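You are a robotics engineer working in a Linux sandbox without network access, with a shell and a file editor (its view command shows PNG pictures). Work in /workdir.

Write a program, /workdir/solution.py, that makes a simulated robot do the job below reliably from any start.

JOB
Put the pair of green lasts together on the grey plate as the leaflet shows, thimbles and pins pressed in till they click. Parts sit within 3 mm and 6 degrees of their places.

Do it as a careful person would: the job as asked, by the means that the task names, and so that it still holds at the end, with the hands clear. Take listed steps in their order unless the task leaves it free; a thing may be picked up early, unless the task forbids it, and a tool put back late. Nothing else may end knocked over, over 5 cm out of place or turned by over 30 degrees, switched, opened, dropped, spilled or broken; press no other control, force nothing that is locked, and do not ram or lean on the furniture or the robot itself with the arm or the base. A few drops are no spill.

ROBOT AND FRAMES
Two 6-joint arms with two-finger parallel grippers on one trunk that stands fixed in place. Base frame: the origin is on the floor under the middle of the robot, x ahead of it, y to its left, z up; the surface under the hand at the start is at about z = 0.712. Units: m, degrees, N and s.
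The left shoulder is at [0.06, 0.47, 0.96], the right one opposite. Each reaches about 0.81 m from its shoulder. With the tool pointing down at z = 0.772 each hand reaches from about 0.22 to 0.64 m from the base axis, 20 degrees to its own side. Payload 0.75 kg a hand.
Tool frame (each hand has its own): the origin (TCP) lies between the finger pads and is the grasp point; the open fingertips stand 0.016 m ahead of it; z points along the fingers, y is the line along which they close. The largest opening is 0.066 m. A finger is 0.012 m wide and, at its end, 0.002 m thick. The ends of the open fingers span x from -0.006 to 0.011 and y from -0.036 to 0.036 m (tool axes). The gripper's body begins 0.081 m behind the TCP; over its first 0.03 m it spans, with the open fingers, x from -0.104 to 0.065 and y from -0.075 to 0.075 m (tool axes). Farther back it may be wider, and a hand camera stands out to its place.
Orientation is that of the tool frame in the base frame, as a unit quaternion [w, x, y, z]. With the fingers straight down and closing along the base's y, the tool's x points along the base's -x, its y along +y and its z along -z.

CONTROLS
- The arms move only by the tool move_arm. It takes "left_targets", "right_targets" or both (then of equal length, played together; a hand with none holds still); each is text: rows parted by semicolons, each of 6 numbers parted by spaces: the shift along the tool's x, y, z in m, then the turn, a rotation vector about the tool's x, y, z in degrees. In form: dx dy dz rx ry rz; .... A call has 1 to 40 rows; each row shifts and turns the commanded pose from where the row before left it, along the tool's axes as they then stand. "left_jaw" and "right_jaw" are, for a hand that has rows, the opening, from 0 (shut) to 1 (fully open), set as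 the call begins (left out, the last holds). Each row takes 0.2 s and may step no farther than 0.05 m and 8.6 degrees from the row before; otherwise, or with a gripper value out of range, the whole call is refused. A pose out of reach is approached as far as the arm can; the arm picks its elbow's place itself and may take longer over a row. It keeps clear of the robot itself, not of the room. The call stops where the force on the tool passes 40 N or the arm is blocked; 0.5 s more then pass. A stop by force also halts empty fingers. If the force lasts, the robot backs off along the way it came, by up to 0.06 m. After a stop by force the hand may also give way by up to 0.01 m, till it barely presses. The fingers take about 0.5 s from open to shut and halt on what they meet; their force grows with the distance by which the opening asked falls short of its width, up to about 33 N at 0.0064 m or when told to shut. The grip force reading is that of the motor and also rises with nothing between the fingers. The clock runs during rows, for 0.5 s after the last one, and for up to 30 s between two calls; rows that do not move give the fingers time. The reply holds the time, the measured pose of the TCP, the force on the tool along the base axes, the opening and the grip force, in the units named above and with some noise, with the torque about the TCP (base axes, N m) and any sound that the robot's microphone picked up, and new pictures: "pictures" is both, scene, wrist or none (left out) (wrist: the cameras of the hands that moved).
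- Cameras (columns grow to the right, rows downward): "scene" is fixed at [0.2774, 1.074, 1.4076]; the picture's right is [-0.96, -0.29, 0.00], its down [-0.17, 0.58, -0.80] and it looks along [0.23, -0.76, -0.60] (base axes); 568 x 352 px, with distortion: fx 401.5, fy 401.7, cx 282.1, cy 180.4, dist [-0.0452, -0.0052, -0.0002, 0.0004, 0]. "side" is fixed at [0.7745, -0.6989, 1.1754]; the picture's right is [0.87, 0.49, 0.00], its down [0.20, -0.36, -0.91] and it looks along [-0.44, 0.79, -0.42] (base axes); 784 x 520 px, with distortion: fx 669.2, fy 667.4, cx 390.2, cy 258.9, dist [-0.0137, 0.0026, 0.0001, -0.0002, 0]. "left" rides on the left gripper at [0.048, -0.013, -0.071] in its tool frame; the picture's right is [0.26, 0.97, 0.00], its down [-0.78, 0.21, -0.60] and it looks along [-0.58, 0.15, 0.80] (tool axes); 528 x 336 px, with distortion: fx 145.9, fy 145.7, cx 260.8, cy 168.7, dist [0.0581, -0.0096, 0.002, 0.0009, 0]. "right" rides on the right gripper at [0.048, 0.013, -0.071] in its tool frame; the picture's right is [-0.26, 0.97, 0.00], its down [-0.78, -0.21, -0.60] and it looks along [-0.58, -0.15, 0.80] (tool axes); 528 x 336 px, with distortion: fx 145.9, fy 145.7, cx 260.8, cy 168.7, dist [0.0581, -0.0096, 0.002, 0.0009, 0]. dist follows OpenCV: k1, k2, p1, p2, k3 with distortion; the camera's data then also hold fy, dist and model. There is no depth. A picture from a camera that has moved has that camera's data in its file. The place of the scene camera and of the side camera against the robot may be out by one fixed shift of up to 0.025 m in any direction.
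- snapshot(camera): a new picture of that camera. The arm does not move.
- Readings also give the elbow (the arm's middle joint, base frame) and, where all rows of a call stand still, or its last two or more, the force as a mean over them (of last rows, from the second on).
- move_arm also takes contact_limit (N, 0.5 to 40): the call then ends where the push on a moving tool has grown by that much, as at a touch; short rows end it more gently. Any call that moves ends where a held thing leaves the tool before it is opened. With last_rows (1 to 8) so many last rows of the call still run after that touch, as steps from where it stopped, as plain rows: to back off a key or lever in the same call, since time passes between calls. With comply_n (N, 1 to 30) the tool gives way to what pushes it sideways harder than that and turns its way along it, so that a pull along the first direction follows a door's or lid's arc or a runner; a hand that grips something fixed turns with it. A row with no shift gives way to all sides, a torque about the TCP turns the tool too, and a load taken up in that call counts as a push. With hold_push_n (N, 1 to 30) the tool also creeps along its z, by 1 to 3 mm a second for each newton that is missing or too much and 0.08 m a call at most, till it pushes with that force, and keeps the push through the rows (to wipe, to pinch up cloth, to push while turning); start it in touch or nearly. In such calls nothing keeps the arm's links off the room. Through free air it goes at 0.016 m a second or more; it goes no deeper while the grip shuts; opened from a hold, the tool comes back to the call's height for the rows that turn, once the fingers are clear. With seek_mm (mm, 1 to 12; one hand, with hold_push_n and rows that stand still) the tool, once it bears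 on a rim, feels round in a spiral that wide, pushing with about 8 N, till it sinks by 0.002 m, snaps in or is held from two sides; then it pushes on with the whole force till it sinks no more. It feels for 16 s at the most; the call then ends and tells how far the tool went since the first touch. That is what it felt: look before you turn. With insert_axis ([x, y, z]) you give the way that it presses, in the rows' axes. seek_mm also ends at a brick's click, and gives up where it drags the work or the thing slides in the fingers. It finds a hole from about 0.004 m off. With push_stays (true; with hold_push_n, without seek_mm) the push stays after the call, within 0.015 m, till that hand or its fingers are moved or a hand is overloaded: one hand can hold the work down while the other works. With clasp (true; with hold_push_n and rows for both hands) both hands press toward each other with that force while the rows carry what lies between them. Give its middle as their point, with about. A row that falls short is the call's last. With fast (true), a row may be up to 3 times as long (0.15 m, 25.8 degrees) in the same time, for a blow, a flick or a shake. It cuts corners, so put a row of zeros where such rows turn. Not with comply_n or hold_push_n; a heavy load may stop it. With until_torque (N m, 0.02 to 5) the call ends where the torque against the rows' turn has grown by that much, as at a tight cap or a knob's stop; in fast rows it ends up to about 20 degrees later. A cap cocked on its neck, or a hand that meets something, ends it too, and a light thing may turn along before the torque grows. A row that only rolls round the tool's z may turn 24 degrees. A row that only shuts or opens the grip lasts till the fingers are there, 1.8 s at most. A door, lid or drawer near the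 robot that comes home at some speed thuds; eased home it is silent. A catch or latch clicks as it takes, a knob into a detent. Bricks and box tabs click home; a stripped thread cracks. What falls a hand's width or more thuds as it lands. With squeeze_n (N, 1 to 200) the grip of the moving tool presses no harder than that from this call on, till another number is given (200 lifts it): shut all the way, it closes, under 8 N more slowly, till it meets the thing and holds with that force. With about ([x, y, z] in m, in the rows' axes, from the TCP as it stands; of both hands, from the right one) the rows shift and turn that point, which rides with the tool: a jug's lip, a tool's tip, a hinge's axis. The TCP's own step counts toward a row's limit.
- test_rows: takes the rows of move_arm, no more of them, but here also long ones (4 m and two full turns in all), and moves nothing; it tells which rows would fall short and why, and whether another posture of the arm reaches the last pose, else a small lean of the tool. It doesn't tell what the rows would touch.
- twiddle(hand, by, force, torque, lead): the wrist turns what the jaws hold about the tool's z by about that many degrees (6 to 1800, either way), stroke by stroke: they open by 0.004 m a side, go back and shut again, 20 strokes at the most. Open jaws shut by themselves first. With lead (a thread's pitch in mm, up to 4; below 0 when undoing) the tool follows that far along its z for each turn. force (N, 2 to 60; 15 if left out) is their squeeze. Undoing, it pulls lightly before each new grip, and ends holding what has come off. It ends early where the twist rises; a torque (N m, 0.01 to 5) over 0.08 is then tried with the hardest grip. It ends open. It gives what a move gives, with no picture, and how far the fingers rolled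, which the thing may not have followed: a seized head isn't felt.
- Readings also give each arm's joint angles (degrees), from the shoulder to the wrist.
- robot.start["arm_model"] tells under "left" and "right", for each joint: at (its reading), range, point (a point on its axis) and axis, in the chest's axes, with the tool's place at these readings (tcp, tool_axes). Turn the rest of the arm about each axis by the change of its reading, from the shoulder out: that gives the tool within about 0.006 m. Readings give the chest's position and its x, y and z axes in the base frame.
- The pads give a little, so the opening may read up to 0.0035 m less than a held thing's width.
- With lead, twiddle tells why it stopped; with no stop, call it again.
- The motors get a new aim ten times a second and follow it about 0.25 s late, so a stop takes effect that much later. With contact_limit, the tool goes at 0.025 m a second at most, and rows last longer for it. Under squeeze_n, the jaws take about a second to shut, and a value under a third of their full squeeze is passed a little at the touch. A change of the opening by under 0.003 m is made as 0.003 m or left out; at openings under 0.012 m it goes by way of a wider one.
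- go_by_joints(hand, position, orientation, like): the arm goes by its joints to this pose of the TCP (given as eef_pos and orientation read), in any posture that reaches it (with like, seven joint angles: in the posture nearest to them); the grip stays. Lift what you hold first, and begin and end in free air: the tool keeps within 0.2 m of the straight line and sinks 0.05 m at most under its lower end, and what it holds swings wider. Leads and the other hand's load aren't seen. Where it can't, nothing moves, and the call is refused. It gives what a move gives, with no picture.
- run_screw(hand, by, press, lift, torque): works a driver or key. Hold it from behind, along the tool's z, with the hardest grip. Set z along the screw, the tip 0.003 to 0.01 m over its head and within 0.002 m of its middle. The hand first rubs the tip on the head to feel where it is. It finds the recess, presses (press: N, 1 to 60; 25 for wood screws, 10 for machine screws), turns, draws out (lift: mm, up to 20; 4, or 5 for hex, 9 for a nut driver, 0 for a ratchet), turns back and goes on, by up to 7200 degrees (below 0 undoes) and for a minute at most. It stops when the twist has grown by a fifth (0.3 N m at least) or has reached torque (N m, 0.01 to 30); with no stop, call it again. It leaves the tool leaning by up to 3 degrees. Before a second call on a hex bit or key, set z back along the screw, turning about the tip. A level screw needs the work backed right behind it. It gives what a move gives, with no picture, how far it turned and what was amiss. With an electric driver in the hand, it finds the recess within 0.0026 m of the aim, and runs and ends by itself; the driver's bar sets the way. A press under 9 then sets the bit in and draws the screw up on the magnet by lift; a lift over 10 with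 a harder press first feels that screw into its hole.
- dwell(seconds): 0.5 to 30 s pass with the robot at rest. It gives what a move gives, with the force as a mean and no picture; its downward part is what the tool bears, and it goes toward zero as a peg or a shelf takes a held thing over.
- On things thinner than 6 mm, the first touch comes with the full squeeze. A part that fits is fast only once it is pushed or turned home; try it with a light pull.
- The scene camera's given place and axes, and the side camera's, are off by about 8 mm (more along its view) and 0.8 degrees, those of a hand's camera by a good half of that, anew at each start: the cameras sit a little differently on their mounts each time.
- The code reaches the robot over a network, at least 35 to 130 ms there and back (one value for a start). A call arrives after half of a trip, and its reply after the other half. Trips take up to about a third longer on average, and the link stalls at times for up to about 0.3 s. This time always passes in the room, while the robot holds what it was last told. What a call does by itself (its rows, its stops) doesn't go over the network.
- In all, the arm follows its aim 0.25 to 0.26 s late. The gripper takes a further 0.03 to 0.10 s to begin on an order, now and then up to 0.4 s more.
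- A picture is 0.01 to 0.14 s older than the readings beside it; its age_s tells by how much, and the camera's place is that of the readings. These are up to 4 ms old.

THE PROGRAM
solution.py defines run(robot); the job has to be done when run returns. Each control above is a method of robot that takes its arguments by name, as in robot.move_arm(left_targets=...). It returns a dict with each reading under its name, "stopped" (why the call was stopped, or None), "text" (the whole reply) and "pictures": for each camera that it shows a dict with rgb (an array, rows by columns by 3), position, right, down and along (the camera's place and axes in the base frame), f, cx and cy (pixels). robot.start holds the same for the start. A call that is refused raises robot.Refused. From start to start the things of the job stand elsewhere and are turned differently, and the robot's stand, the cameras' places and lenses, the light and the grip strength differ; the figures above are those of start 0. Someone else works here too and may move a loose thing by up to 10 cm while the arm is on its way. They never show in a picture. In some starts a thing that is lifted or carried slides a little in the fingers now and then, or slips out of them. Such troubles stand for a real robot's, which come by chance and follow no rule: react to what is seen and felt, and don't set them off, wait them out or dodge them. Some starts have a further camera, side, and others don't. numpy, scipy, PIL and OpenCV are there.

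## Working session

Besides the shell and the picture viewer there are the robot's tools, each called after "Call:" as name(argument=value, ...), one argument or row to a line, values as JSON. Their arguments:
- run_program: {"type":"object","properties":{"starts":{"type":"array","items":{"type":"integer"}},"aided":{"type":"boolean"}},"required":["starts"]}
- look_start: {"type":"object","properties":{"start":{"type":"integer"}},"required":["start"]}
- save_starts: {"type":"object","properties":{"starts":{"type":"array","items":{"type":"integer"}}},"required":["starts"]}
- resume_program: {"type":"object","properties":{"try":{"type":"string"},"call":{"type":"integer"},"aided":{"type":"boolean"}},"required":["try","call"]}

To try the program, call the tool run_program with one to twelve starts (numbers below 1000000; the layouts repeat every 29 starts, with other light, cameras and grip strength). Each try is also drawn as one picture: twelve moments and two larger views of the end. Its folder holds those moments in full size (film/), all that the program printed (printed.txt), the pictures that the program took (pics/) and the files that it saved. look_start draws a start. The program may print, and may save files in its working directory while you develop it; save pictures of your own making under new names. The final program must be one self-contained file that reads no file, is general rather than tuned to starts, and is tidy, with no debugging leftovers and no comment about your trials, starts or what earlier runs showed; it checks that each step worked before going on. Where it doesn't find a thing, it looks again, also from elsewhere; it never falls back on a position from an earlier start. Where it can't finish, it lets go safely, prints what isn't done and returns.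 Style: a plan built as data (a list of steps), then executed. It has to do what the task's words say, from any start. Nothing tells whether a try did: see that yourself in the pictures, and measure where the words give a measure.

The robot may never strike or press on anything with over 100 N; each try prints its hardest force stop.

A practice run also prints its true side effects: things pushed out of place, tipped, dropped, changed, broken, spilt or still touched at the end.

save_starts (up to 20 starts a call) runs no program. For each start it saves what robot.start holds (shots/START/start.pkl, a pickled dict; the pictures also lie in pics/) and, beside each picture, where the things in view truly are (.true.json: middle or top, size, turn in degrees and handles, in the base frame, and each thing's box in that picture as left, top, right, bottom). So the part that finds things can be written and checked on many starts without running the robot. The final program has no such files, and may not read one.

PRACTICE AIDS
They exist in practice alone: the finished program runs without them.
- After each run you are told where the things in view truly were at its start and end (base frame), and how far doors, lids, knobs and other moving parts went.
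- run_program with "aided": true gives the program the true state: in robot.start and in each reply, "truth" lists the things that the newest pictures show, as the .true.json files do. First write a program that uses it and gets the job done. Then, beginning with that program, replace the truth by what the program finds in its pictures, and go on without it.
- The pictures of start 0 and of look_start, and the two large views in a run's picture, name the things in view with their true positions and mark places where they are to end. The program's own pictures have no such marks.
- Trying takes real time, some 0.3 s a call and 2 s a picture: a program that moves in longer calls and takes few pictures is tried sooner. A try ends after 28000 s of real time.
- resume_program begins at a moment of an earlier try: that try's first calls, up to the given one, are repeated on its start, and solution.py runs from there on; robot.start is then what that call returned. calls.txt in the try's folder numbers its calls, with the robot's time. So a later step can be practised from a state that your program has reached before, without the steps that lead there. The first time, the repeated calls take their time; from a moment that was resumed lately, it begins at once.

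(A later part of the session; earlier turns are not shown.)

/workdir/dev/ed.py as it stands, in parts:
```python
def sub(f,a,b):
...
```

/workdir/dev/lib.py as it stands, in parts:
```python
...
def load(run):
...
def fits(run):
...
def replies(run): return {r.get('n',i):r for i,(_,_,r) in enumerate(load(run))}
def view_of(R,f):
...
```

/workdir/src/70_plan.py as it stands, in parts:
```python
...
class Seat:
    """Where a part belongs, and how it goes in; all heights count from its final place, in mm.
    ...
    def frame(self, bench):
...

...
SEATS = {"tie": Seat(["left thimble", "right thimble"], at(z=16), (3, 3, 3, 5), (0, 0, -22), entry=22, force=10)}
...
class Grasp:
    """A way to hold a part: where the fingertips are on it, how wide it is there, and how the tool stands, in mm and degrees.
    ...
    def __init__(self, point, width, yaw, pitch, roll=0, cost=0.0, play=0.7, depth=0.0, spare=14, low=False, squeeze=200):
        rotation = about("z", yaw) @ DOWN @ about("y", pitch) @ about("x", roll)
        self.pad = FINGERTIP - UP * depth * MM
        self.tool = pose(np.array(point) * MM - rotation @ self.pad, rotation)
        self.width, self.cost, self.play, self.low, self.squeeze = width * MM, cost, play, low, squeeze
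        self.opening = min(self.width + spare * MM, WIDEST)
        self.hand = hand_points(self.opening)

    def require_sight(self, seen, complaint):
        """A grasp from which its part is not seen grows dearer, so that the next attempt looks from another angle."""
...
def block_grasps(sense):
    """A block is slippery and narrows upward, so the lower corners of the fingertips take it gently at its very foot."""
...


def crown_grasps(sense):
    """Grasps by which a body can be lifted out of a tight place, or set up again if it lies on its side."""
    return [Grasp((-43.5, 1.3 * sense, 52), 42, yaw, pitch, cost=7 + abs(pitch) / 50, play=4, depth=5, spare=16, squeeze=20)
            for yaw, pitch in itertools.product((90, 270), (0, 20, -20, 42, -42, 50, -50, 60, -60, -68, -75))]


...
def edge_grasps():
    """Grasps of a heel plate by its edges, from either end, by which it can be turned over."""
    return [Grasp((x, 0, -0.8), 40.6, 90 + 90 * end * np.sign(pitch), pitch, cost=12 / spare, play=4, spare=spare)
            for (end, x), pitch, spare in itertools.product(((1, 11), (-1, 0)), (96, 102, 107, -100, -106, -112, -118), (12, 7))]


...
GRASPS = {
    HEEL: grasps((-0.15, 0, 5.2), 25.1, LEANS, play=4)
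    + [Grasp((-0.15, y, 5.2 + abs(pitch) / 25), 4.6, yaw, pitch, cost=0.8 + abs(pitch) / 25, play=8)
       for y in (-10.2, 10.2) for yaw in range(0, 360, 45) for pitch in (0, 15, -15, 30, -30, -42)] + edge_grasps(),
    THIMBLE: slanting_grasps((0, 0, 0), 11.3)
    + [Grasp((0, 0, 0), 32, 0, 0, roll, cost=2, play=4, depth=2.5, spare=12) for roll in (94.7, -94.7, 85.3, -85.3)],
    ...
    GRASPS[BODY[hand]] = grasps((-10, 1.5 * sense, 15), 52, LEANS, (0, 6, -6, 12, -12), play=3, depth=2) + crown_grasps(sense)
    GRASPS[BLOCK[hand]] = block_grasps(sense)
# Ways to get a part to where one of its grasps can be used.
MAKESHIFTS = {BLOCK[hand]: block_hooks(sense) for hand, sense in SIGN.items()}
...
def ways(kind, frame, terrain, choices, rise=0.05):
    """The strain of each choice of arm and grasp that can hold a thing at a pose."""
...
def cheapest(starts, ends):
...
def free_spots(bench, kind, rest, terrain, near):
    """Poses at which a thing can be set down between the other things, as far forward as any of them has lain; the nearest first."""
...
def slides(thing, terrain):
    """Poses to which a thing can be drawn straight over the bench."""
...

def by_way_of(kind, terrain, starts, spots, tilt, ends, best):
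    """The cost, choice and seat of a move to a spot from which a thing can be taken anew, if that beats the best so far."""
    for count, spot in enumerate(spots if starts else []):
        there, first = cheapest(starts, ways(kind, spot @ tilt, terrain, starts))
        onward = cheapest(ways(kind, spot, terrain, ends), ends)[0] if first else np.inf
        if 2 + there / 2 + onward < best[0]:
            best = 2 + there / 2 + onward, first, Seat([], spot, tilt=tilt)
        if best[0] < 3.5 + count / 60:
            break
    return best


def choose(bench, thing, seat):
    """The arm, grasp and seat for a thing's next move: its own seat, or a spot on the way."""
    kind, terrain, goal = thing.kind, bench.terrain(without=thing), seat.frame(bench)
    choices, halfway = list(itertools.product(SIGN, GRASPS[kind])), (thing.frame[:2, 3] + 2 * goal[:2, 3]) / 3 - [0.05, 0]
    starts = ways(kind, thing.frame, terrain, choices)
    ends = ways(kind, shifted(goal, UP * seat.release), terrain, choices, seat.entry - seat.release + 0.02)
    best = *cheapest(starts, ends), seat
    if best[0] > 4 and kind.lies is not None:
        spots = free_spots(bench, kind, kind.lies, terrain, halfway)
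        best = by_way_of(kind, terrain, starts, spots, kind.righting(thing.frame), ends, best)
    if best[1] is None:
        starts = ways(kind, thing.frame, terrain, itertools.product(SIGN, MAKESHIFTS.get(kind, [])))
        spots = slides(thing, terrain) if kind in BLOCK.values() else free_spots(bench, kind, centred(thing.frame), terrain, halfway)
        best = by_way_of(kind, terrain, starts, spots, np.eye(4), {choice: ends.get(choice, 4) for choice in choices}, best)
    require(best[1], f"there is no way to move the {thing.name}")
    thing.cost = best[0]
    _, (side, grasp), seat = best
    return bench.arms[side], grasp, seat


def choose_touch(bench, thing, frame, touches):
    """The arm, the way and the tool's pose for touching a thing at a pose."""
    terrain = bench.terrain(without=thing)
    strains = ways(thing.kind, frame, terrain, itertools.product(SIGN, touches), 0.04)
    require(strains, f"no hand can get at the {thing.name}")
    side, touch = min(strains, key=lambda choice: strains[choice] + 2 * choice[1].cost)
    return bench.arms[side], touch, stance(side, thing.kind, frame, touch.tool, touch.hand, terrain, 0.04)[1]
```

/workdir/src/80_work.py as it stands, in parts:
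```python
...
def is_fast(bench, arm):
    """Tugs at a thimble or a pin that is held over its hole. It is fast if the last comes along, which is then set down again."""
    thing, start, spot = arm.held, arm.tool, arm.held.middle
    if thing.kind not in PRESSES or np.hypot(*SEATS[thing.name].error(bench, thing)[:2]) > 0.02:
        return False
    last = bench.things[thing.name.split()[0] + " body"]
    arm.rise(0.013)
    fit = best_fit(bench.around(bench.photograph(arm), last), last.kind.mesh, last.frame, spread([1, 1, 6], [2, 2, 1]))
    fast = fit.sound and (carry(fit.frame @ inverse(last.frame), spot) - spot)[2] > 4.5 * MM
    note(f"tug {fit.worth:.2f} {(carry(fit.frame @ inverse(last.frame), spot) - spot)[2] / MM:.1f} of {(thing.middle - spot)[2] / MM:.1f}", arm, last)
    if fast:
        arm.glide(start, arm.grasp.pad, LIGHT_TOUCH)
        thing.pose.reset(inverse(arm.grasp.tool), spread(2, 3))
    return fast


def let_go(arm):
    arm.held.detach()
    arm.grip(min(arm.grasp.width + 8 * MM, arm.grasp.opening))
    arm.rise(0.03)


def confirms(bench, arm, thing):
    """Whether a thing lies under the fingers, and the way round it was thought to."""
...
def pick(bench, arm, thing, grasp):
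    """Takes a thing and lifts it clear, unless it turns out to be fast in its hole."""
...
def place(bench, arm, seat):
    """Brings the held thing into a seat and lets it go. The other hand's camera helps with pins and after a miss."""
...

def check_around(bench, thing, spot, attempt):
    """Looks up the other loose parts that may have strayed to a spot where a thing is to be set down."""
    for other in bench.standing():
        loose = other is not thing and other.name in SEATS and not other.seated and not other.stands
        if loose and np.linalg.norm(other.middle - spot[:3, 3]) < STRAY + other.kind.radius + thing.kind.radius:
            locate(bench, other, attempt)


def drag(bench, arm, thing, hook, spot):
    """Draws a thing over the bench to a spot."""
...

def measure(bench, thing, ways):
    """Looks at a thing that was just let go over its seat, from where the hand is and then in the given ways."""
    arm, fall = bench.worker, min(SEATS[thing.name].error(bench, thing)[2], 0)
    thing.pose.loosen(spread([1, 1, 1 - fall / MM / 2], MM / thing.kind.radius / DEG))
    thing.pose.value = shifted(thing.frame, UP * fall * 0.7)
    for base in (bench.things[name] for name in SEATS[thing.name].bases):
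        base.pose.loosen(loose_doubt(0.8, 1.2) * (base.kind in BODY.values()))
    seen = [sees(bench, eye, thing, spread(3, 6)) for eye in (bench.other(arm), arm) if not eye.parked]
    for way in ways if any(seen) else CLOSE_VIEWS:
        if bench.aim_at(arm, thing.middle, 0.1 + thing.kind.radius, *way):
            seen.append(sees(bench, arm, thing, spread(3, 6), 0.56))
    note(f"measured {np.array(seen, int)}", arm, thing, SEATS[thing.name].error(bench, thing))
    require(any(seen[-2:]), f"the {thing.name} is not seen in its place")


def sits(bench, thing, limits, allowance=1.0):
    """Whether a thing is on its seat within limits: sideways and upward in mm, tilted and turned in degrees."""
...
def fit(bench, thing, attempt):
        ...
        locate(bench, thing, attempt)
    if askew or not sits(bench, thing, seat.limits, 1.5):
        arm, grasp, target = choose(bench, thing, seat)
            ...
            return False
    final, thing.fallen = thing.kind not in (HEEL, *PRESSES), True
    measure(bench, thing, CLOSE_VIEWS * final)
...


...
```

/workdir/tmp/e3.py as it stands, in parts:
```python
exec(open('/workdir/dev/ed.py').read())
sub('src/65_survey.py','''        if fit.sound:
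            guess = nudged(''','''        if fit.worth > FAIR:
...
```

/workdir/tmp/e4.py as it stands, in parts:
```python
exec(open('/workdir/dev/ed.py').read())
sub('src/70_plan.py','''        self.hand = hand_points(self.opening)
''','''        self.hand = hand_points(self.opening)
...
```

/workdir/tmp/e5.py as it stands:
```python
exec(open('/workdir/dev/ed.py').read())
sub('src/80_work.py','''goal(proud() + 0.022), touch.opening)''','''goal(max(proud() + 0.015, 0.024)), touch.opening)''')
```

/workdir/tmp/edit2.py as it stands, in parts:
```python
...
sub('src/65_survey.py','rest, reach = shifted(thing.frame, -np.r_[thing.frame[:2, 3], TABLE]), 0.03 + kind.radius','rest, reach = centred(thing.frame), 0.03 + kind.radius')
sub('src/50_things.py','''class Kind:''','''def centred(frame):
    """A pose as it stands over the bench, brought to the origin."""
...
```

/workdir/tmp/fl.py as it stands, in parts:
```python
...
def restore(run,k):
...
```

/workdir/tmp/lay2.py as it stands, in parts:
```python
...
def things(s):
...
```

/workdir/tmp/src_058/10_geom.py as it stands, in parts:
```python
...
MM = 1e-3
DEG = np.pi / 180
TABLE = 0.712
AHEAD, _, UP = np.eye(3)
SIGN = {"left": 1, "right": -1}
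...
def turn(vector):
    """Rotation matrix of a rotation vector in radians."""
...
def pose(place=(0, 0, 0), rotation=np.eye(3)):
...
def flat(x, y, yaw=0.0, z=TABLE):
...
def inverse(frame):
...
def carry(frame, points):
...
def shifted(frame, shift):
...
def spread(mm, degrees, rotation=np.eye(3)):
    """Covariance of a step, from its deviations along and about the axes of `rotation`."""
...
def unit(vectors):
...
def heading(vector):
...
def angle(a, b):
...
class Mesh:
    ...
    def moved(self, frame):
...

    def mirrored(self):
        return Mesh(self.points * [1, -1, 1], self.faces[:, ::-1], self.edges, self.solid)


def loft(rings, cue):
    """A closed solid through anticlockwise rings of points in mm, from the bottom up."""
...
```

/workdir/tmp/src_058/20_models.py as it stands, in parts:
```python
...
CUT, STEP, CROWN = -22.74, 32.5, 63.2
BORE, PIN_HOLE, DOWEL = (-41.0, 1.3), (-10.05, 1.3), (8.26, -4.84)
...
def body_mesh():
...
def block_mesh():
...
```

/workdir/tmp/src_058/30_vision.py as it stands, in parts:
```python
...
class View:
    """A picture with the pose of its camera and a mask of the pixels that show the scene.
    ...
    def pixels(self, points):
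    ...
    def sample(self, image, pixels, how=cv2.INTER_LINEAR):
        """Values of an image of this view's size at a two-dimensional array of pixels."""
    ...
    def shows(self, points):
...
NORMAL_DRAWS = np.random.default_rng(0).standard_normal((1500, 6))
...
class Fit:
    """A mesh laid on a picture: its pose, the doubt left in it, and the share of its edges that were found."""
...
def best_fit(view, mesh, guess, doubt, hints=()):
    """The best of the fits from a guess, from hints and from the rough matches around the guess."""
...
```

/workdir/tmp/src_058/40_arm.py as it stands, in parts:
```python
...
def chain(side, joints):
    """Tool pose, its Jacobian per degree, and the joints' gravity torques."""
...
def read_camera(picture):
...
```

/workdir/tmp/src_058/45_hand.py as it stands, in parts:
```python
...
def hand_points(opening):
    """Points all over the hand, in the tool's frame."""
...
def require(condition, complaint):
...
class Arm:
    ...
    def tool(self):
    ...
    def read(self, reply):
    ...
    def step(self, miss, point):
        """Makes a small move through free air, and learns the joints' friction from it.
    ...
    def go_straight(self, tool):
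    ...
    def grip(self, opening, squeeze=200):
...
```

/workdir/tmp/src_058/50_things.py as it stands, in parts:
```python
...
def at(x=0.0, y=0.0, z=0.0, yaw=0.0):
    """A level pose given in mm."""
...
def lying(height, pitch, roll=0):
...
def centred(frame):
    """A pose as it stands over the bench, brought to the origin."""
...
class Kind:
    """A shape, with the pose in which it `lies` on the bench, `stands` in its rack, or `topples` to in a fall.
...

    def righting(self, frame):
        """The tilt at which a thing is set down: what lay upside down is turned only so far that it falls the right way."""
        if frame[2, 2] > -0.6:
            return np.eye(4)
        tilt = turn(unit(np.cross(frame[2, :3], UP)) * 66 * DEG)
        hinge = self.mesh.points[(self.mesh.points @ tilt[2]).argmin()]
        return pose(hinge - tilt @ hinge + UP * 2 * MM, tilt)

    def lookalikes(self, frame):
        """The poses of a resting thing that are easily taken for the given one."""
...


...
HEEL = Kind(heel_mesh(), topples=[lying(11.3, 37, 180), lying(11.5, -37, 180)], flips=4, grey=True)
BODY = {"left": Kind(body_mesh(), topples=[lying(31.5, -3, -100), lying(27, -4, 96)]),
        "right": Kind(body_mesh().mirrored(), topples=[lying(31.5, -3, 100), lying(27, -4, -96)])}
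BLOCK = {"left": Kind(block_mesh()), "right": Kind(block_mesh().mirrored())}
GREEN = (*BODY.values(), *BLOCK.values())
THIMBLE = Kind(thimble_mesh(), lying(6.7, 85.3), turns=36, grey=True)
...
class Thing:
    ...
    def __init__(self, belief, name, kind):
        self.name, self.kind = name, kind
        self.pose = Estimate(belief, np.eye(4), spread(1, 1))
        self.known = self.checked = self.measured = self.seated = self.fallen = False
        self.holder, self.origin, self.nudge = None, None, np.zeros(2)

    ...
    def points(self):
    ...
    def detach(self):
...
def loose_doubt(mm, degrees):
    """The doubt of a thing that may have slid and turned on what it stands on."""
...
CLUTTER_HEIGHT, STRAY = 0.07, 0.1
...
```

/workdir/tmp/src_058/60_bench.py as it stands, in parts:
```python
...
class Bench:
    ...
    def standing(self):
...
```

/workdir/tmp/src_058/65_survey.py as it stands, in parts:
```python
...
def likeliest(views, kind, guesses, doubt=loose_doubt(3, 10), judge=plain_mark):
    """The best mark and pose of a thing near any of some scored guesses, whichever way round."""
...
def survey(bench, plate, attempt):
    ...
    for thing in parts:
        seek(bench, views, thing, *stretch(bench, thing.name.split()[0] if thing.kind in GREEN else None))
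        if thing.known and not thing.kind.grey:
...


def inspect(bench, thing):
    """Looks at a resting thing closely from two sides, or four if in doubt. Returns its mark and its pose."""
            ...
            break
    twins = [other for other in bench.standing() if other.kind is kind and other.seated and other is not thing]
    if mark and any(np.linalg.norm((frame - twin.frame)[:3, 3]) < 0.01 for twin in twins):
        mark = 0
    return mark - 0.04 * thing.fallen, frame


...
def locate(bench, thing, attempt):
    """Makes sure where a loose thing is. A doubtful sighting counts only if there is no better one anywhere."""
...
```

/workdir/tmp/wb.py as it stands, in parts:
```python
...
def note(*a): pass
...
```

```bash
cd /workdir && grep -n go_by runs/059_start277/calls.txt | tail -18 | cut -d: -f2 | tr '\n' ';'; echo; grep go_by runs/059_start279/calls.txt | tr '\n' ';'; python3 tmp/zz.py 059_start277 405,12,760 50 591 593 620 622 637 639 649 652
```

```text
182 468.6 s go_by_joints;264 613.7 s go_by_joints;317 705.6 s go_by_joints;434 903.9 s go_by_joints;451 933.7 s go_by_joints;508 1039.0 s go_by_joints;536 1095.2 s go_by_joints;564 1150.0 s go_by_joints;580 1195.9 s go_by_joints;592 1229.2 s go_by_joints;615 1282.1 s go_by_joints;638 1338.1 s go_by_joints;666 1397.8 s go_by_joints;682 1442.5 s go_by_joints;707 1499.8 s go_by_joints;728 1553.0 s go_by_joints;749 1607.1 s go_by_joints;769 1660.5 s go_by_joints;
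1 1.8 s go_by_joints;2 3.4 s go_by_joints;38 106.2 s go_by_joints;76 233.7 s go_by_joints;83 259.2 s go_by_joints;90 284.9 s go_by_joints;160 535.3 s go_by_joints;217 726.5 s go_by_joints;244 779.9 s go_by_joints;258 885.6 s go_by_joints;289 1110.4 s go_by_joints;312 1170.6 s go_by_joints;342 1262.7 s go_by_joints;356 1332.5 s go_by_joints;370 1402.0 s go_by_joints;378 1427.3 s go_by_joints;392 1524.7 s go_by_joints;406 1594.4 s go_by_joints;
```

View /workdir/tmp/g.png

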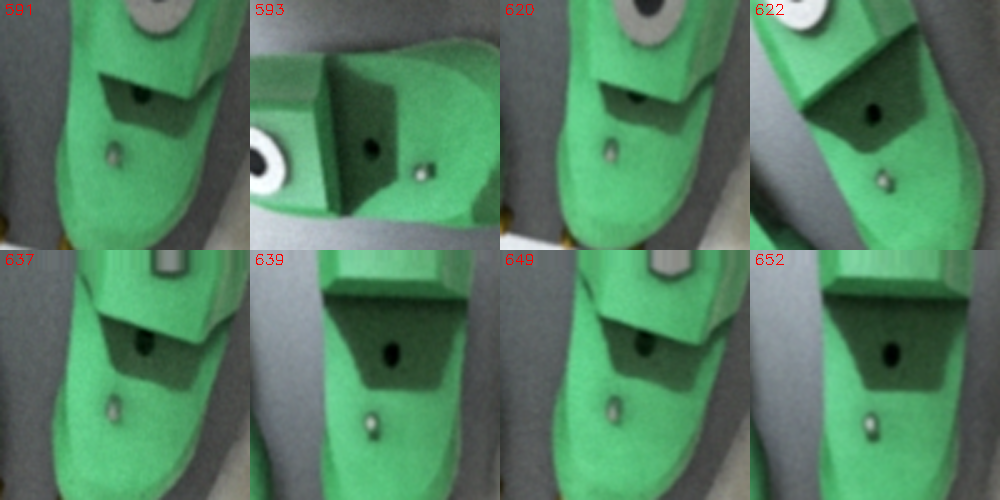

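```bash
cd /workdir && cat > tmp/fb.py <<'EOF'
exec(open('/workdir/dev/lib.py').read())
def pic(run,n):
    f=glob.glob(f'/workdir/runs/{run}/pics/{n:03d}_*.png')[0]; c=json.load(open(f[:-3]+'json')); c['rgb']=cv2.imread(f)[...,::-1]
    v=View(c,read_camera(c)); v.free[int(.62*336):]=0; return v
def anchored(run,n,body,kind):
    v=pic(run,n); best=None
    for s in (1,):
        fit=best_fit(v,kind.mesh,body,spread(9,4)); fit=best_fit(v,kind.mesh,fit.frame,spread(3,2))
    v.camera=body@inverse(fit.frame)@v.camera
    tri=[carry(body,kind.mesh.points)[kind.mesh.triangles]]; v.screens,v.greenery=tri,tri
    return v,fit.worth
if __name__=='__main__':
    body=flat(.404,.012,0,(12.26)*MM+TABLE)
    for pair in ((591,593),(620,622),(637,639),(649,652)):
        V=[anchored('059_start277',n,body,BODY['left']) for n in pair]; print([round(w,2) for _,w in V],end=' '); V=[v for v,_ in V]
        lee=loose_doubt(3,10)+spread([5,5,2.5],5)
        for name,g in (('seat',body@at(0.2,0,STEP)),('plate',body@at(0.2,0,0)),('table',body@at(0,10,-12.3)),('table2',body@at(0,28,-12.3))):
            m,f=likeliest(V,BLOCK['left'],[(0,g)],lee); L=inverse(body)@f
            print(name,round(m,2),np.round(L[:3,3]/MM),round(heading(L[:,0])),round(angle(L[:3,2],UP)),[Fit(v,BLOCK['left'].mesh,f,spread(.8,.3)).count for v in V],end=' | ')
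        print()
EOF
python3 tmp/fb.py; grep -n "^def flat" -A4 src/10_geom.py
```

```text
[np.float64(0.68), np.float64(0.62)] seat 0.71 [ 8. -2. 32.] -8 8 [48, 41] | plate 0.4 [0. 0. 0.] 0 0 [0, 0] | table 0.74 [  1.   7. -12.] 3 0 [21, 0] | table2 0.73 [ 16.  11. -13.] -173 3 [19, 24] | 
[np.float64(0.65), np.float64(0.66)] seat 0.69 [15. -3. 34.] -8 7 [53, 38] | plate 0.4 [0. 0. 0.] 0 0 [0, 0] | table 0.75 [ 17.  11. -12.] -171 2 [0, 20] | table2 0.71 [ 20.  11. -13.] -173 3 [0, 21] | 
[np.float64(0.78), np.float64(0.75)] seat 0.68 [ 5.  1. 34.] 2 11 [68, 63] | plate 0.4 [0. 0. 0.] 0 0 [0, 0] | table 0.79 [  1.   5. -12.] 4 0 [0, 13] | table2 0.77 [  2.   5. -13.] 3 1 [0, 12] | 
[np.float64(0.77), np.float64(0.74)] seat 0.7 [ 5. -1. 33.] -6 8 [48, 54] | plate 0.4 [0. 0. 0.] 0 0 [0, 0] | table 0.78 [  1.   7. -12.] 3 0 [0, 16] | table2 0.77 [  2.   7. -13.] 3 1 [0, 15] | 
39:def flat(x, y, yaw=0.0, z=TABLE):
40-    return pose((x, y, z), about("z", yaw))
41-
42-
43-def inverse(frame):
```

```bash
cd /workdir && for d in runs/*/; do if [ -f $d/state_18.pkl ] && [ -f $d/fits.pkl ] && [ -f $d/log.pkl ]; then echo -n "$(basename $d) "; fi; done; echo; cat > tmp/dw.py <<'EOF'
exec(open('/workdir/dev/lib.py').read())
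out={0:[],1:[]}
for run in sys.argv[1:]:
    R=replies(run); F=fits(run); row={0:[],1:[]}
    for f in F:
        if not f['name'].endswith('body') or f['held'] or not f['sound'] or f['opening']<0.06: continue
        side=f['name'].split()[0]; T=f['frame']; blk=f['frames'].get(side+' block')
        if blk is None: continue
        d=np.linalg.norm((inverse(T)@blk)[:3,3]-[0,0,STEP*MM]); on=d<0.006
        if not on and d<0.07: continue
        dowel=carry(T,np.array([DOWEL[0],DOWEL[1]*SIGN[side],STEP+4])*MM); ray=dowel-f['camera'][:3,3]
        if not 0.11<np.linalg.norm(ray)<0.2 or angle(-ray,UP)>40: continue
        v=view_of(R,f)
        if not v.shows(dowel+np.array([[0,0,0],[4,4,0],[-4,-4,0],[4,-4,0],[-4,4,0]])*MM).all(): continue
        pts=dowel+NORMAL_DRAWS[:80,:3]*[2.5,2.5,0]*MM
        c=v.sample(cv2.GaussianBlur(v.rgb,(0,0),0.7),v.pixels(pts)[None])[0]; g=c[:,0]/(c[:,1]+25)
        ring=dowel+unit(NORMAL_DRAWS[:40,:3]*[1,1,0])*9*MM; c=v.sample(v.rgb,v.pixels(ring)[None])[0]; g2=c[:,0]/(c[:,1]+25)
        row[int(on)].append((np.percentile(g,90),np.percentile(g,90)-np.median(g2)))
    print(run,*[f"{'block' if k else 'bare'} n{len(r)} {np.min(r,0)} {np.max(r,0)}" for k,r in row.items() if r],flush=True)
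EOF
```

```text
019_start63 043_start200 043_start201 043_start202 043_start203 043_start204 043_start205 043_start206 043_start207 043_start208 043_start209 043_start210 043_start211 044_start212 044_start213 044_start214 044_start215 044_start216 044_start218 044_start219 044_start220 044_start221 044_start222 044_start223 050_start246 050_start247 
```

```bash
cd /workdir && python3 tmp/dw.py $(cd runs; ls -d 043_start20[0-9] 044_start21[2-6] 044_start22*)
```

```text
043_start200 bare n20 [0.55 0.16] [0.77 0.32] block n6 [0.39 0.01] [0.47 0.04]
043_start201 bare n18 [0.57 0.16] [0.76 0.33] block n5 [0.4  0.01] [0.46 0.03]
043_start202 bare n18 [0.59 0.09] [0.77 0.28] block n6 [0.42 0.01] [0.48 0.05]
043_start203 bare n14 [0.6  0.19] [0.77 0.36] block n6 [0.39 0.01] [0.47 0.04]
043_start204 bare n16 [0.58 0.15] [0.7  0.28] block n7 [0.44 0.01] [0.48 0.03]
043_start205 bare n15 [0.61 0.11] [0.74 0.26] block n6 [0.4  0.01] [0.46 0.03]
043_start206 bare n13 [0.59 0.19] [0.68 0.28] block n7 [0.41 0.01] [0.48 0.04]
043_start207 bare n25 [0.56 0.15] [0.81 0.32] block n7 [0.43 0.01] [0.51 0.05]
043_start208 bare n14 [0.57 0.14] [0.71 0.29] block n6 [ 0.41 -0.01] [0.5  0.04]
043_start209 bare n21 [0.54 0.14] [0.71 0.31] block n6 [0.38 0.01] [0.47 0.04]
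044_start212 bare n18 [0.57 0.18] [0.76 0.35] block n5 [0.42 0.  ] [0.47 0.06]
044_start213 bare n21 [0.6  0.19] [0.76 0.38] block n6 [ 0.39 -0.  ] [0.49 0.06]
044_start214 bare n19 [0.61 0.14] [0.75 0.28] block n7 [0.44 0.  ] [0.51 0.05]
044_start215 bare n18 [0.61 0.14] [0.76 0.26] block n7 [ 0.44 -0.01] [0.51 0.03]
044_start216 bare n18 [0.59 0.17] [0.74 0.34] block n6 [0.4  0.01] [0.47 0.07]
044_start220 bare n17 [0.55 0.09] [0.76 0.29] block n7 [0.4 0. ] [0.47 0.04]
044_start221 bare n18 [0.6  0.15] [0.74 0.29] block n7 [0.41 0.  ] [0.63 0.1 ]
044_start222 bare n20 [0.55 0.16] [0.71 0.31] block n7 [0.42 0.01] [0.47 0.04]
044_start223 bare n20 [0.61 0.13] [0.77 0.29] block n6 [0.4 0. ] [0.5  0.05]
```

```bash
cd /workdir && cp -r src tmp/src_059 && cat > tmp/e1.py <<'EOF'
exec(open('/workdir/dev/ed.py').read())
# --- things
sub('src/50_things.py','''    def righting(self, frame):
        """The tilt at which a thing is set down: what lay upside down is turned only so far that it falls the right way."""
        if frame[2, 2] > -0.6:
            return np.eye(4)
        tilt = turn(unit(np.cross(frame[2, :3], UP)) * 66 * DEG)
        hinge = self.mesh.points[(self.mesh.points @ tilt[2]).argmin()]
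        return pose(hinge - tilt @ hinge + UP * 2 * MM, tilt)

''','')
sub('src/50_things.py','''    def lookalikes(self, frame):''','''    def mirrored(self):
        mirror = np.diag([1, -1, 1, 1])
        return Kind(self.mesh.mirrored(), topples=[mirror @ rest @ mirror for rest in self.topples])

    def lookalikes(self, frame):''')
sub('src/50_things.py','''BODY = {"left": Kind(body_mesh(), topples=[lying(31.5, -3, -100), lying(27, -4, 96)]),
        "right": Kind(body_mesh().mirrored(), topples=[lying(31.5, -3, 100), lying(27, -4, -96)])}
BLOCK = {"left": Kind(block_mesh()), "right": Kind(block_mesh().mirrored())}
''','''BODY = {"left": Kind(body_mesh(), topples=[lying(31.5, -3, -100), lying(27, -4, 96)])}
BLOCK = {"left": Kind(block_mesh(), topples=[lying(23.1, 9, -117), lying(21, 7, 115), lying(22.7, -90), lying(24.7, 42, 180),
                                             lying(30.7, 0, 180)])}
BODY["right"], BLOCK["right"] = BODY["left"].mirrored(), BLOCK["left"].mirrored()
''')
# --- plan
sub('src/70_plan.py','''        self.hand = hand_points(self.opening)

''','''        self.hand, self.tilt = hand_points(self.opening), np.eye(4)

    def righting(self, kind, degrees):
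        """Makes this a grasp for a toppled thing, which is turned back only so far that it falls flat when let go."""
        tilt = turn(unit(np.cross(UP, self.tool[:3, 2])) * degrees * DEG)
        hinge = kind.mesh.points[(kind.mesh.points @ tilt[2]).argmin()]
        self.tilt = pose(hinge - tilt @ hinge + UP * 2 * MM, tilt)
        return self

''')
sub('src/70_plan.py','''pitch, cost=12 / spare, play=4, spare=spare)
            for (end, x)''','''pitch, cost=12 / spare, play=4, spare=spare).righting(HEEL, 66)
            for (end, x)''')
sub('src/70_plan.py','''def crown_grasps(sense):''','''def toppled_block_grasps(kind, sense):
    """Grasps of a block by its foot and its crown if it lies on its side or its back, and across its foot if that is uppermost."""
    return ([Grasp((-8, 1.3 * sense, (CROWN - STEP) / 2), CROWN - STEP, yaw, 0, roll, play=3, spare=20).righting(kind, 47)
             for yaw, roll in itertools.product(range(0, 360, 18), (90, -90))]
            + [Grasp((-14, 1.2 * sense, 1.5), 46, yaw, pitch, cost=2, play=4, spare=12, squeeze=16).righting(kind, 52)
               for yaw, pitch in itertools.product((0, 180), (95, 105, 115, 125, -95, -105, -115, -125))])


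def crown_grasps(sense):''')
sub('src/70_plan.py','''    GRASPS[BLOCK[hand]] = block_grasps(sense)
''','''    GRASPS[BLOCK[hand]] = block_grasps(sense) + toppled_block_grasps(BLOCK[hand], sense)
''')
sub('src/70_plan.py','''def by_way_of(kind, terrain, starts, spots, tilt, ends, best):
    """The cost, choice and seat of a move to a spot from which a thing can be taken anew, if that beats the best so far."""
    for count, spot in enumerate(spots if starts else []):
        there, first = cheapest(starts, ways(kind, spot @ tilt, terrain, starts))
        onward = cheapest(ways(kind, spot, terrain, ends), ends)[0] if first else np.inf
        if 2 + there / 2 + onward < best[0]:
            best = 2 + there / 2 + onward, first, Seat([], spot, tilt=tilt)
''','''def by_way_of(kind, terrain, starts, spots, ends, best):
    """The cost, choice and seat of a move to a spot from which a thing can be taken anew, if that beats the best so far."""
    for count, spot in enumerate(spots if starts else []):
        downs = [ways(kind, spot @ grasp.tilt, terrain, [(side, grasp)]).items() for side, grasp in starts]
        there, first = cheapest(starts, dict(itertools.chain(*downs)))
        onward = cheapest(ways(kind, spot, terrain, ends), ends)[0] if first else np.inf
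        if 2 + there / 2 + onward < best[0]:
            best = 2 + there / 2 + onward, first, Seat([], spot, tilt=first[1].tilt)
''')
s=open('src/70_plan.py').read(); a=s.index('def choose(bench'); b=s.index('def choose_touch')
s=s[:a]+'''def choose(bench, thing, shun=None):
    """The arm, grasp and seat for a thing's next move, or None: its own seat, or a spot on the way or away from a thing to shun."""
    def apart(spots):
        return (spot for spot in spots if not shun or np.linalg.norm(spot[:3, 3] - shun.middle) > kind.radius + shun.kind.radius + 0.04)

    kind, terrain, seat = thing.kind, bench.terrain(without=thing), SEATS[thing.name]
    choices, goal = list(itertools.product(SIGN, GRASPS[kind])), seat.frame(bench)
    halfway = (thing.frame[:2, 3] + 2 * goal[:2, 3]) / 3 - [0.05, 0]
    starts = ways(kind, thing.frame, terrain, choices)
    ends = ways(kind, shifted(goal, UP * seat.release), terrain, choices, seat.entry - seat.release + 0.02)
    best = *cheapest({} if shun else starts, ends), seat
    if best[0] > 4 and kind.lies is not None:
        best = by_way_of(kind, terrain, starts, apart(free_spots(bench, kind, kind.lies, terrain, halfway)), ends, best)
    if best[1] is None:
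        starts = ways(kind, thing.frame, terrain, itertools.product(SIGN, MAKESHIFTS.get(kind, [])))
        spots = slides(thing, terrain) if kind in BLOCK.values() else free_spots(bench, kind, centred(thing.frame), terrain, halfway)
        best = by_way_of(kind, terrain, starts, apart(spots), {choice: ends.get(choice, 4) for choice in choices}, best)
    thing.cost = best[0]
    _, choice, seat = best
    return choice and (bench.arms[choice[0]], choice[1], seat)


'''+s[b:]
open('src/70_plan.py','w').write(s)
# --- work
sub('src/80_work.py','''def let_go(arm):
    arm.held.detach()
    arm.grip(min(arm.grasp.width + 8 * MM, arm.grasp.opening))
''','''def let_go(arm):
    """Opens the fingers and lifts them clear; a finger that is under the thing is first drawn out."""
    arm.held.detach()
    arm.grip(min(arm.grasp.width + 8 * MM, arm.grasp.opening))
    if abs(arm.tool[2, 1]) > 0.5:
        arm.go_straight(arm.tool @ pose(-UP * 0.05))
''')
sub('src/80_work.py','''    for other in bench.standing():
        loose = other is not thing and other.name in SEATS and not other.seated and not other.stands
        if loose and np.linalg.norm(other.middle - spot[:3, 3]) < STRAY + other.kind.radius + thing.kind.radius:
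            locate(bench, other, attempt)
''','''XXX
''')
s=open('src/80_work.py').read(); a=s.index('def check_around'); b=s.index('XXX\n')+4
s=s[:a]+'''def loose_parts(bench, thing, point, within):
    """The loose parts that would lie within some distance of a thing at a point, the nearest first."""
    gaps = {other: np.linalg.norm(other.points - point, axis=1).min() - thing.kind.radius for other in bench.standing()
            if other is not thing and other.name in SEATS and not other.seated and not other.stands}
    return sorted((other for other in gaps if gaps[other] < within), key=gaps.get)
'''+s[b:]
open('src/80_work.py','w').write(s)
sub('src/80_work.py','''def measure(bench, thing, ways):''','''def move(bench, thing, attempt, shun=None):
    """Takes a part to its seat or to a spot on the way, and tells whether to its seat. If it is hemmed in, a neighbour is moved."""
    choice = choose(bench, thing, shun)
    if choice and not choice[2].bases:
        for other in loose_parts(bench, thing, choice[2].local[:3, 3], STRAY):
            locate(bench, other, attempt)
        choice = choose(bench, thing, shun)
    if not choice:
        neighbours = loose_parts(bench, thing, thing.middle, 0.04)
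        require(neighbours and not shun, f"there is no way to move the {thing.name}")
        other = neighbours[thing.hemmed % len(neighbours)]
        thing.hemmed += 1
        locate(bench, other, attempt)
        return move(bench, other, attempt, thing)
    arm, grasp, target = choice
    note(f"== {thing.name} cost {thing.cost:.1f} {'seat' if target.bases else 'relay'}", arm, thing)
    if grasp.width:
        pick(bench, arm, thing, grasp)
    else:
        drag(bench, arm, thing, grasp, target.local)
    if arm.held:
        place(bench, arm, target)
    return target is SEATS[thing.name]


def measure(bench, thing, ways):''')
s=open('src/80_work.py').read(); a=s.index('    if askew or not sits(bench, thing, seat.limits, 1.5):'); b=s.index('    final, thing.fallen')
s=s[:a]+'''    if (askew or not sits(bench, thing, seat.limits, 1.5)) and not move(bench, thing, attempt):
        return False
'''+s[b:]
open('src/80_work.py','w').write(s)
sub('src/50_things.py','''        self.holder, self.origin, self.nudge = None, None, np.zeros(2)''','''        self.holder, self.origin, self.nudge, self.hemmed = None, None, np.zeros(2), 0''')
# --- survey
sub('src/65_survey.py','''    twins = [other for other in bench.standing() if other.kind is kind and other.seated and other is not thing]
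    if mark and any(np.linalg.norm((frame - twin.frame)[:3, 3]) < 0.01 for twin in twins):
        mark = 0
''','''    if mark and any(mistaken(views, kind, frame, other) for other in bench.standing() if other.seated and other is not thing):
        mark = 0
''')
sub('src/65_survey.py','''def inspect(bench, thing):''','''def pallor(view, point):
    """How much paler a small spot is than the green around it."""
    spots = np.array([NORMAL_DRAWS[:80, :3] * 2.5, unit(NORMAL_DRAWS[:80, :3] * [1, 1, 0]) * 9]) * [MM, MM, 0]
    colours = view.sample(cv2.GaussianBlur(view.rgb, (0, 0), 0.7), view.pixels(point + spots))
    inner, outer = colours[..., 0] / (colours[..., 1] + 25)
    return np.percentile(inner, 90) - np.median(outer)


def mistaken(views, kind, frame, other):
    """Whether a sighting is really one of another thing: of a twin, or for a block, of a body whose dowel is still bare."""
    if kind in BLOCK.values() and other.kind in BODY.values():
        dowel = carry(other.frame, np.array([DOWEL[0], DOWEL[1] * SIGN[other.side], STEP + 4]) * MM)
        upon = (np.abs(carry(inverse(other.frame) @ frame, kind.middle)[:2]) < [0.07, 0.03]).all()
        return upon and np.mean([pallor(view, dowel) for view in views]) > 0.09
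    return other.kind is kind and np.linalg.norm((frame - other.frame)[:3, 3]) < 0.01


def inspect(bench, thing):''')
sub('src/50_things.py','''        self.name, self.kind = name, kind
''','''        self.name, self.kind, self.side = name, kind, name.split()[0]
''')
sub('src/65_survey.py','thing.name.split()[0] if','thing.side if')
sub('src/80_work.py','thing.name.split()[0] + " body"','thing.side + " body"')
EOF
python3 tmp/e1.py && cat tmp/fl.py tmp/wb.py; cat dev/final.py
```

```text
exec(open('/workdir/dev/lib.py').read())
class R: pass
def restore(run,k):
    state=pickle.load(open(f'/workdir/runs/{run}/state_{k}.pkl','rb')); robot=R()
    robot.start = state['start']; bench = Bench(robot); bench.belief.doubt = state['doubt'].copy(); bench.cleared = state['cleared']
    for e, v in zip(bench.belief.estimates, state['values']): e.value = v
    for side, d in state['arms'].items(): bench.arms[side].__dict__.update(d)
    for n, d in state['things'].items():
        t = bench.things[n]; t.pose = bench.belief.estimates[d['slot']]; t.known, t.checked, t.seated = d['known'], d['checked'], d['seated']
    return bench
if __name__=='__main__':
  rng=np.random.default_rng(int(sys.argv[1]))
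  for run in sorted(glob.glob('/workdir/runs/034_*'))[int(sys.argv[1])::2]:
    b=restore(run.split('/')[-1],1); t=b.things['right heel plate']; a=t.middle; g=SEATS[t.name].frame(b)[:3,3]
    for k in range(2):
        ter=b.terrain(without=t)
        while True:
            p=a+(g-a)*rng.random()+rng.normal(size=3)*0.02; f=flat(p[0],p[1],rng.random()*360)@HEEL.topples[k]
            if ter.height(carry(f,HEEL.mesh.points)).max()<TABLE+MM: break
        t.pose.value=f; t0=time.time()
        n=len(ways(HEEL,f,ter,list(itertools.product(SIGN,GRASPS[HEEL]))))
        try: arm,gr,seat=choose(b,t,SEATS[t.name]); r=f'{arm.side} cost {t.cost:.1f} to {np.round(seat.frame(b)[:3,3]/MM)}'
        except Setback as e: r=e
        print(run[-3:],k,np.round(f[:2,3]/MM),round(heading(f[:,0])),n,r,f'{time.time()-t0:.0f}s',flush=True)
__name__='x'
exec(open('/workdir/tmp/fl.py').read())
def note(*a): pass
def say(*a): pass
K=BODY['right']
from scipy.spatial import ConvexHull
top=K.mesh.points[(K.mesh.points[:,2]>STEP*MM+1e-5)&(K.mesh.points[:,0]<-0.02)]; H=ConvexHull(top).equations
print('clearance to heel part',[round(float((carry(g.tool,hand_points(g.width))@H[:,:3].T+H[:,3]).max(1).min()/MM),1) for g in MAKESHIFTS[K]])
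def chainplan(b,t):
    r=[]
    for k in range(4):
        t0=time.time()
        try: arm,gr,seat=choose(b,t,SEATS[t.name])
        except Setback as e: return r+['FAIL']
        r.append(f"{arm.side[0]} w{gr.width/MM:.0f} {time.time()-t0:.0f}s")
        if seat is SEATS[t.name]: return r
        t.pose.value=seat.local; r[-1]+=f' ->{np.round(t.middle[:2]/MM).astype(int)}'
    return r+['LOOP']
if sys.argv[1]=='0':
    b=restore('050_start246',6); t=b.things['right body']; off=b.plate.frame[:3,3]-[0.4035,0.0195,TABLE]
    k=b.things['right block']; k.pose.value=shifted(k.frame,[-0.031,-0.026,0])
    f=flat(0,0,-4)@K.topples[0]; t.pose.value=shifted(f,(np.array([0.411,-0.2,0])+off-carry(f,K.middle))*[1,1,0]); print('246:',t.frame[:3,2],chainplan(b,t))
rng=np.random.default_rng(int(sys.argv[1]))
for run in sorted(glob.glob('/workdir/runs/04[34]_*'))[int(sys.argv[1])::2]:
    side=['left','right'][rng.integers(2)]; b=restore(run.split('/')[-1],5+(side=='right')); t=b.things[side+' body']; a=t.frame.copy(); ter=b.terrain(without=t)
    for _ in range(500):
        f=flat(*(a[:2,3]+rng.normal(size=2)*0.02),heading(a[:,0])+rng.normal()*15)@t.kind.topples[rng.integers(2)]
        if ter.gaps(carry(f,t.kind.mesh.points),ter.near).min()>-3*MM: break
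    else: continue
    t.pose.value=f; print(run[-3:],side[0],' | '.join(chainplan(b,t)),flush=True)
if sys.argv[1]=='1':
    t.pose.value=f; ter=b.terrain(without=t); print(t.middle,t.frame[:3,2],b.plate.middle)
    print('waist',[round(stance(s,t.kind,f,g.tool,g.hand,ter)[0],1) for s in SIGN for g in MAKESHIFTS[t.kind]])
    print('spots',len(list(free_spots(b,t.kind,centred(f),ter,f[:2,3]))),len(list(free_spots(b,t.kind,t.kind.lies,ter,f[:2,3]))),'crown',len(ways(t.kind,f,ter,list(itertools.product(SIGN,GRASPS[t.kind])))))
import glob,re
src=''.join(open(f).read() for f in sorted(glob.glob('/workdir/src/[0-9]*.py')))
src=''.join(l for l in src.splitlines(True) if not re.match(r'\s*(note\(|say\(|save\(|thing\.cost = )',l))
assert not re.search(r'\b(note|say|save|open)\(|truth',src)
open('/workdir/solution.py','w').write(src); compile(src,'solution.py','exec'); print(len(src.splitlines()),'lines, longest',max(map(len,src.splitlines())))
```

```bash
cd /workdir && cat > tmp/wk.py <<'EOF'
__name__='x'
exec(open('/workdir/tmp/fl.py').read())
def note(*a): pass
def say(*a): pass
def chainplan(b,t):
    r=[]; t.hemmed=0
    for k in range(6):
        t0=time.time(); c=choose(b,t); u=t
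        if not c:
            N=loose_parts(b,t,t.middle,0.04)
            if not N: return r+['FAIL']
            u=N[t.hemmed%len(N)]; t.hemmed+=1; c=choose(b,u,t)
            if not c: r.append('stuck '+u.name); continue
        arm,gr,seat=c; tool=u.frame@gr.tool
        r.append(f"{'ROOM '+u.name+' ' if u is not t else ''}{arm.side[0]} w{gr.width/MM:.0f} lean{angle(-tool[:3,2],UP):.0f} {time.time()-t0:.0f}s")
        if seat is SEATS[t.name]: return r
        u.pose.value=seat.local@inverse(seat.tilt)
    return r+['LOOP']
rng=np.random.default_rng(int(sys.argv[1])); what=sys.argv[2]; step={'block':(11,12),'body':(5,6),'heel plate':(1,3),'thimble':(7,9)}[what]
for run in sorted(glob.glob('/workdir/runs/04[34]_*'))[int(sys.argv[1])%2::2]:
    side=['left','right'][rng.integers(2)]
    try: b=restore(run.split('/')[-1],step[side=='right'])
    except FileNotFoundError: continue
    t=b.things[side+' '+what]; a=t.middle; g=SEATS[t.name].frame(b)[:3,3]; ter=b.terrain(without=t)
    for k in ([int(v) for v in sys.argv[3:]] or [rng.integers(len(t.kind.topples))]):
        for _ in range(500):
            p=a+(g-a)*rng.random()+rng.normal(size=3)*0.025; f=flat(p[0],p[1],rng.random()*360)@(list(t.kind.topples)+[t.kind.lies])[k]
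            if ter.gaps(carry(f,t.kind.mesh.points),ter.near).min()>-2*MM: break
        else: continue
        keep={u:u.pose.value for u in b.things.values()}
        t.pose.value=f; print(run[-3:],side[0],k,np.round(f[:2,3]/MM).astype(int),round(heading(f[:,0])),' | '.join(chainplan(b,t)),flush=True)
        for u,v in keep.items(): u.pose.value=v
EOF
(timeout 560 python3 tmp/wk.py 0 block 0 2 4 > tmp/o0.txt 2>&1 &  timeout 560 python3 tmp/wk.py 1 block 1 3 > tmp/o1.txt 2>&1; wait); cat tmp/o0.txt tmp/o1.txt
```

```text
200 r 0 [ 559 -285] -66 r w31 lean50 0s | r w45 lean0 0s
200 r 2 [ 519 -504] 63 r w31 lean18 0s | r w45 lean0 0s
200 r 4 [ 552 -443] 138 FAIL
202 r 0 [ 459 -120] 112 FAIL
202 r 2 [ 492 -127] -40 r w31 lean18 0s | r w45 lean20 0s
202 r 4 [ 501 -118] -77 FAIL
204 l 0 [288 246] 72 FAIL
204 l 2 [304 216] -18 l w31 lean18 0s | l w45 lean0 0s
204 l 4 [322 216] -77 FAIL
206 l 0 [381 196] 41 l w31 lean38 0s | l w45 lean0 0s
206 l 2 [418 208] -49 l w31 lean54 0s | l w45 lean0 0s
206 l 4 [368 279] 15 FAIL
208 r 0 [ 371 -206] -87 r w31 lean28 0s | r w45 lean0 0s
208 r 2 [ 367 -228] 24 r w31 lean36 0s | r w45 lean0 0s
208 r 4 [ 359 -220] 93 FAIL
210 r 0 [ 451 -174] 149 FAIL
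210 r 2 [ 505 -127] -32 r w31 lean18 0s | r w45 lean10 0s
210 r 4 [ 513 -307] 4 FAIL
212 l 0 [377 237] -20 l w31 lean28 0s | l w45 lean0 0s
212 l 2 [351 234] 155 l w31 lean54 0s | l w45 lean5 0s
212 l 4 [430 150] 97 FAIL
214 l 0 [401 198] -120 l w31 lean38 0s | l w45 lean0 0s
214 l 2 [374 204] 142 l w31 lean18 0s | l w45 lean0 0s
214 l 4 [369 247] -99 FAIL
216 l 0 [504 109] -84 l w31 lean50 1s | l w45 lean10 0s
216 l 2 [414 123] -4 l w31 lean0 0s | l w45 lean10 0s
216 l 4 [398 145] -67 FAIL
218 l 0 [367 258] -59 l w31 lean28 0s | l w45 lean5 0s
218 l 2 [353 343] 175 l w31 lean18 0s | l w45 lean5 0s
218 l 4 [364 298] -76 FAIL
220 r 0 [ 402 -140] -92 r w31 lean52 0s | l w45 lean5 0s
220 r 2 [443 -57] -7 r w31 lean0 0s | l w45 lean5 0s
220 r 4 [428 -57] -179 FAIL
222 r 0 [ 233 -123] 141 r w31 lean36 0s | r w45 lean5 0s
222 r 2 [ 192 -168] -149 r w0 lean50 0s | r w31 lean18 0s | r w45 lean0 0s
222 r 4 [ 238 -123] -37 FAIL
201 l 1 [465  84] 163 l w31 lean26 0s | l w45 lean5 0s
201 l 3 [504 135] -90 l w46 lean33 1s | l w45 lean10 0s
203 r 1 [ 482 -125] -99 r w31 lean35 0s | r w45 lean5 0s
203 r 3 [ 448 -119] -176 r w46 lean13 0s | r w45 lean5 0s
205 r 1 [413 -44] 69 l w31 lean26 0s | l w45 lean0 0s
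205 r 3 [435 -15] -29 r w46 lean13 0s | l w45 lean10 0s
207 r 1 [ 413 -353] -132 r w31 lean26 1s | r w45 lean0 0s
207 r 3 [ 394 -124] 71 r w46 lean43 0s | r w45 lean0 0s
209 r 1 [ 374 -229] -85 r w31 lean26 0s | r w45 lean0 0s
209 r 3 [ 449 -199] 102 r w46 lean33 0s | r w45 lean0 0s
211 r 1 [413 -67] -112 r w31 lean35 0s | r w45 lean10 0s
211 r 3 [ 402 -166] 48 FAIL
213 r 1 [ 377 -151] 54 r w31 lean27 0s | r w45 lean0 0s
213 r 3 [ 362 -172] -57 r w46 lean13 0s | r w45 lean0 0s
215 r 1 [358 -99] -172 r w31 lean27 0s | l w45 lean5 0s
215 r 3 [418 -98] -4 r w46 lean33 1s | r w45 lean10 0s
219 r 1 [ 367 -196] -179 r w31 lean37 0s | r w45 lean0 0s
219 r 3 [ 311 -240] -91 r w46 lean23 0s | r w45 lean0 0s
221 r 1 [ 436 -271] 0 r w31 lean51 0s | r w45 lean0 0s
221 r 3 [ 447 -293] -133 r w46 lean33 0s | r w45 lean0 0s
223 l 1 [468 162] 134 l w31 lean26 0s | l w45 lean0 0s
223 l 3 [429 138] -143 l w46 lean23 0s | l w45 lean0 0s
```

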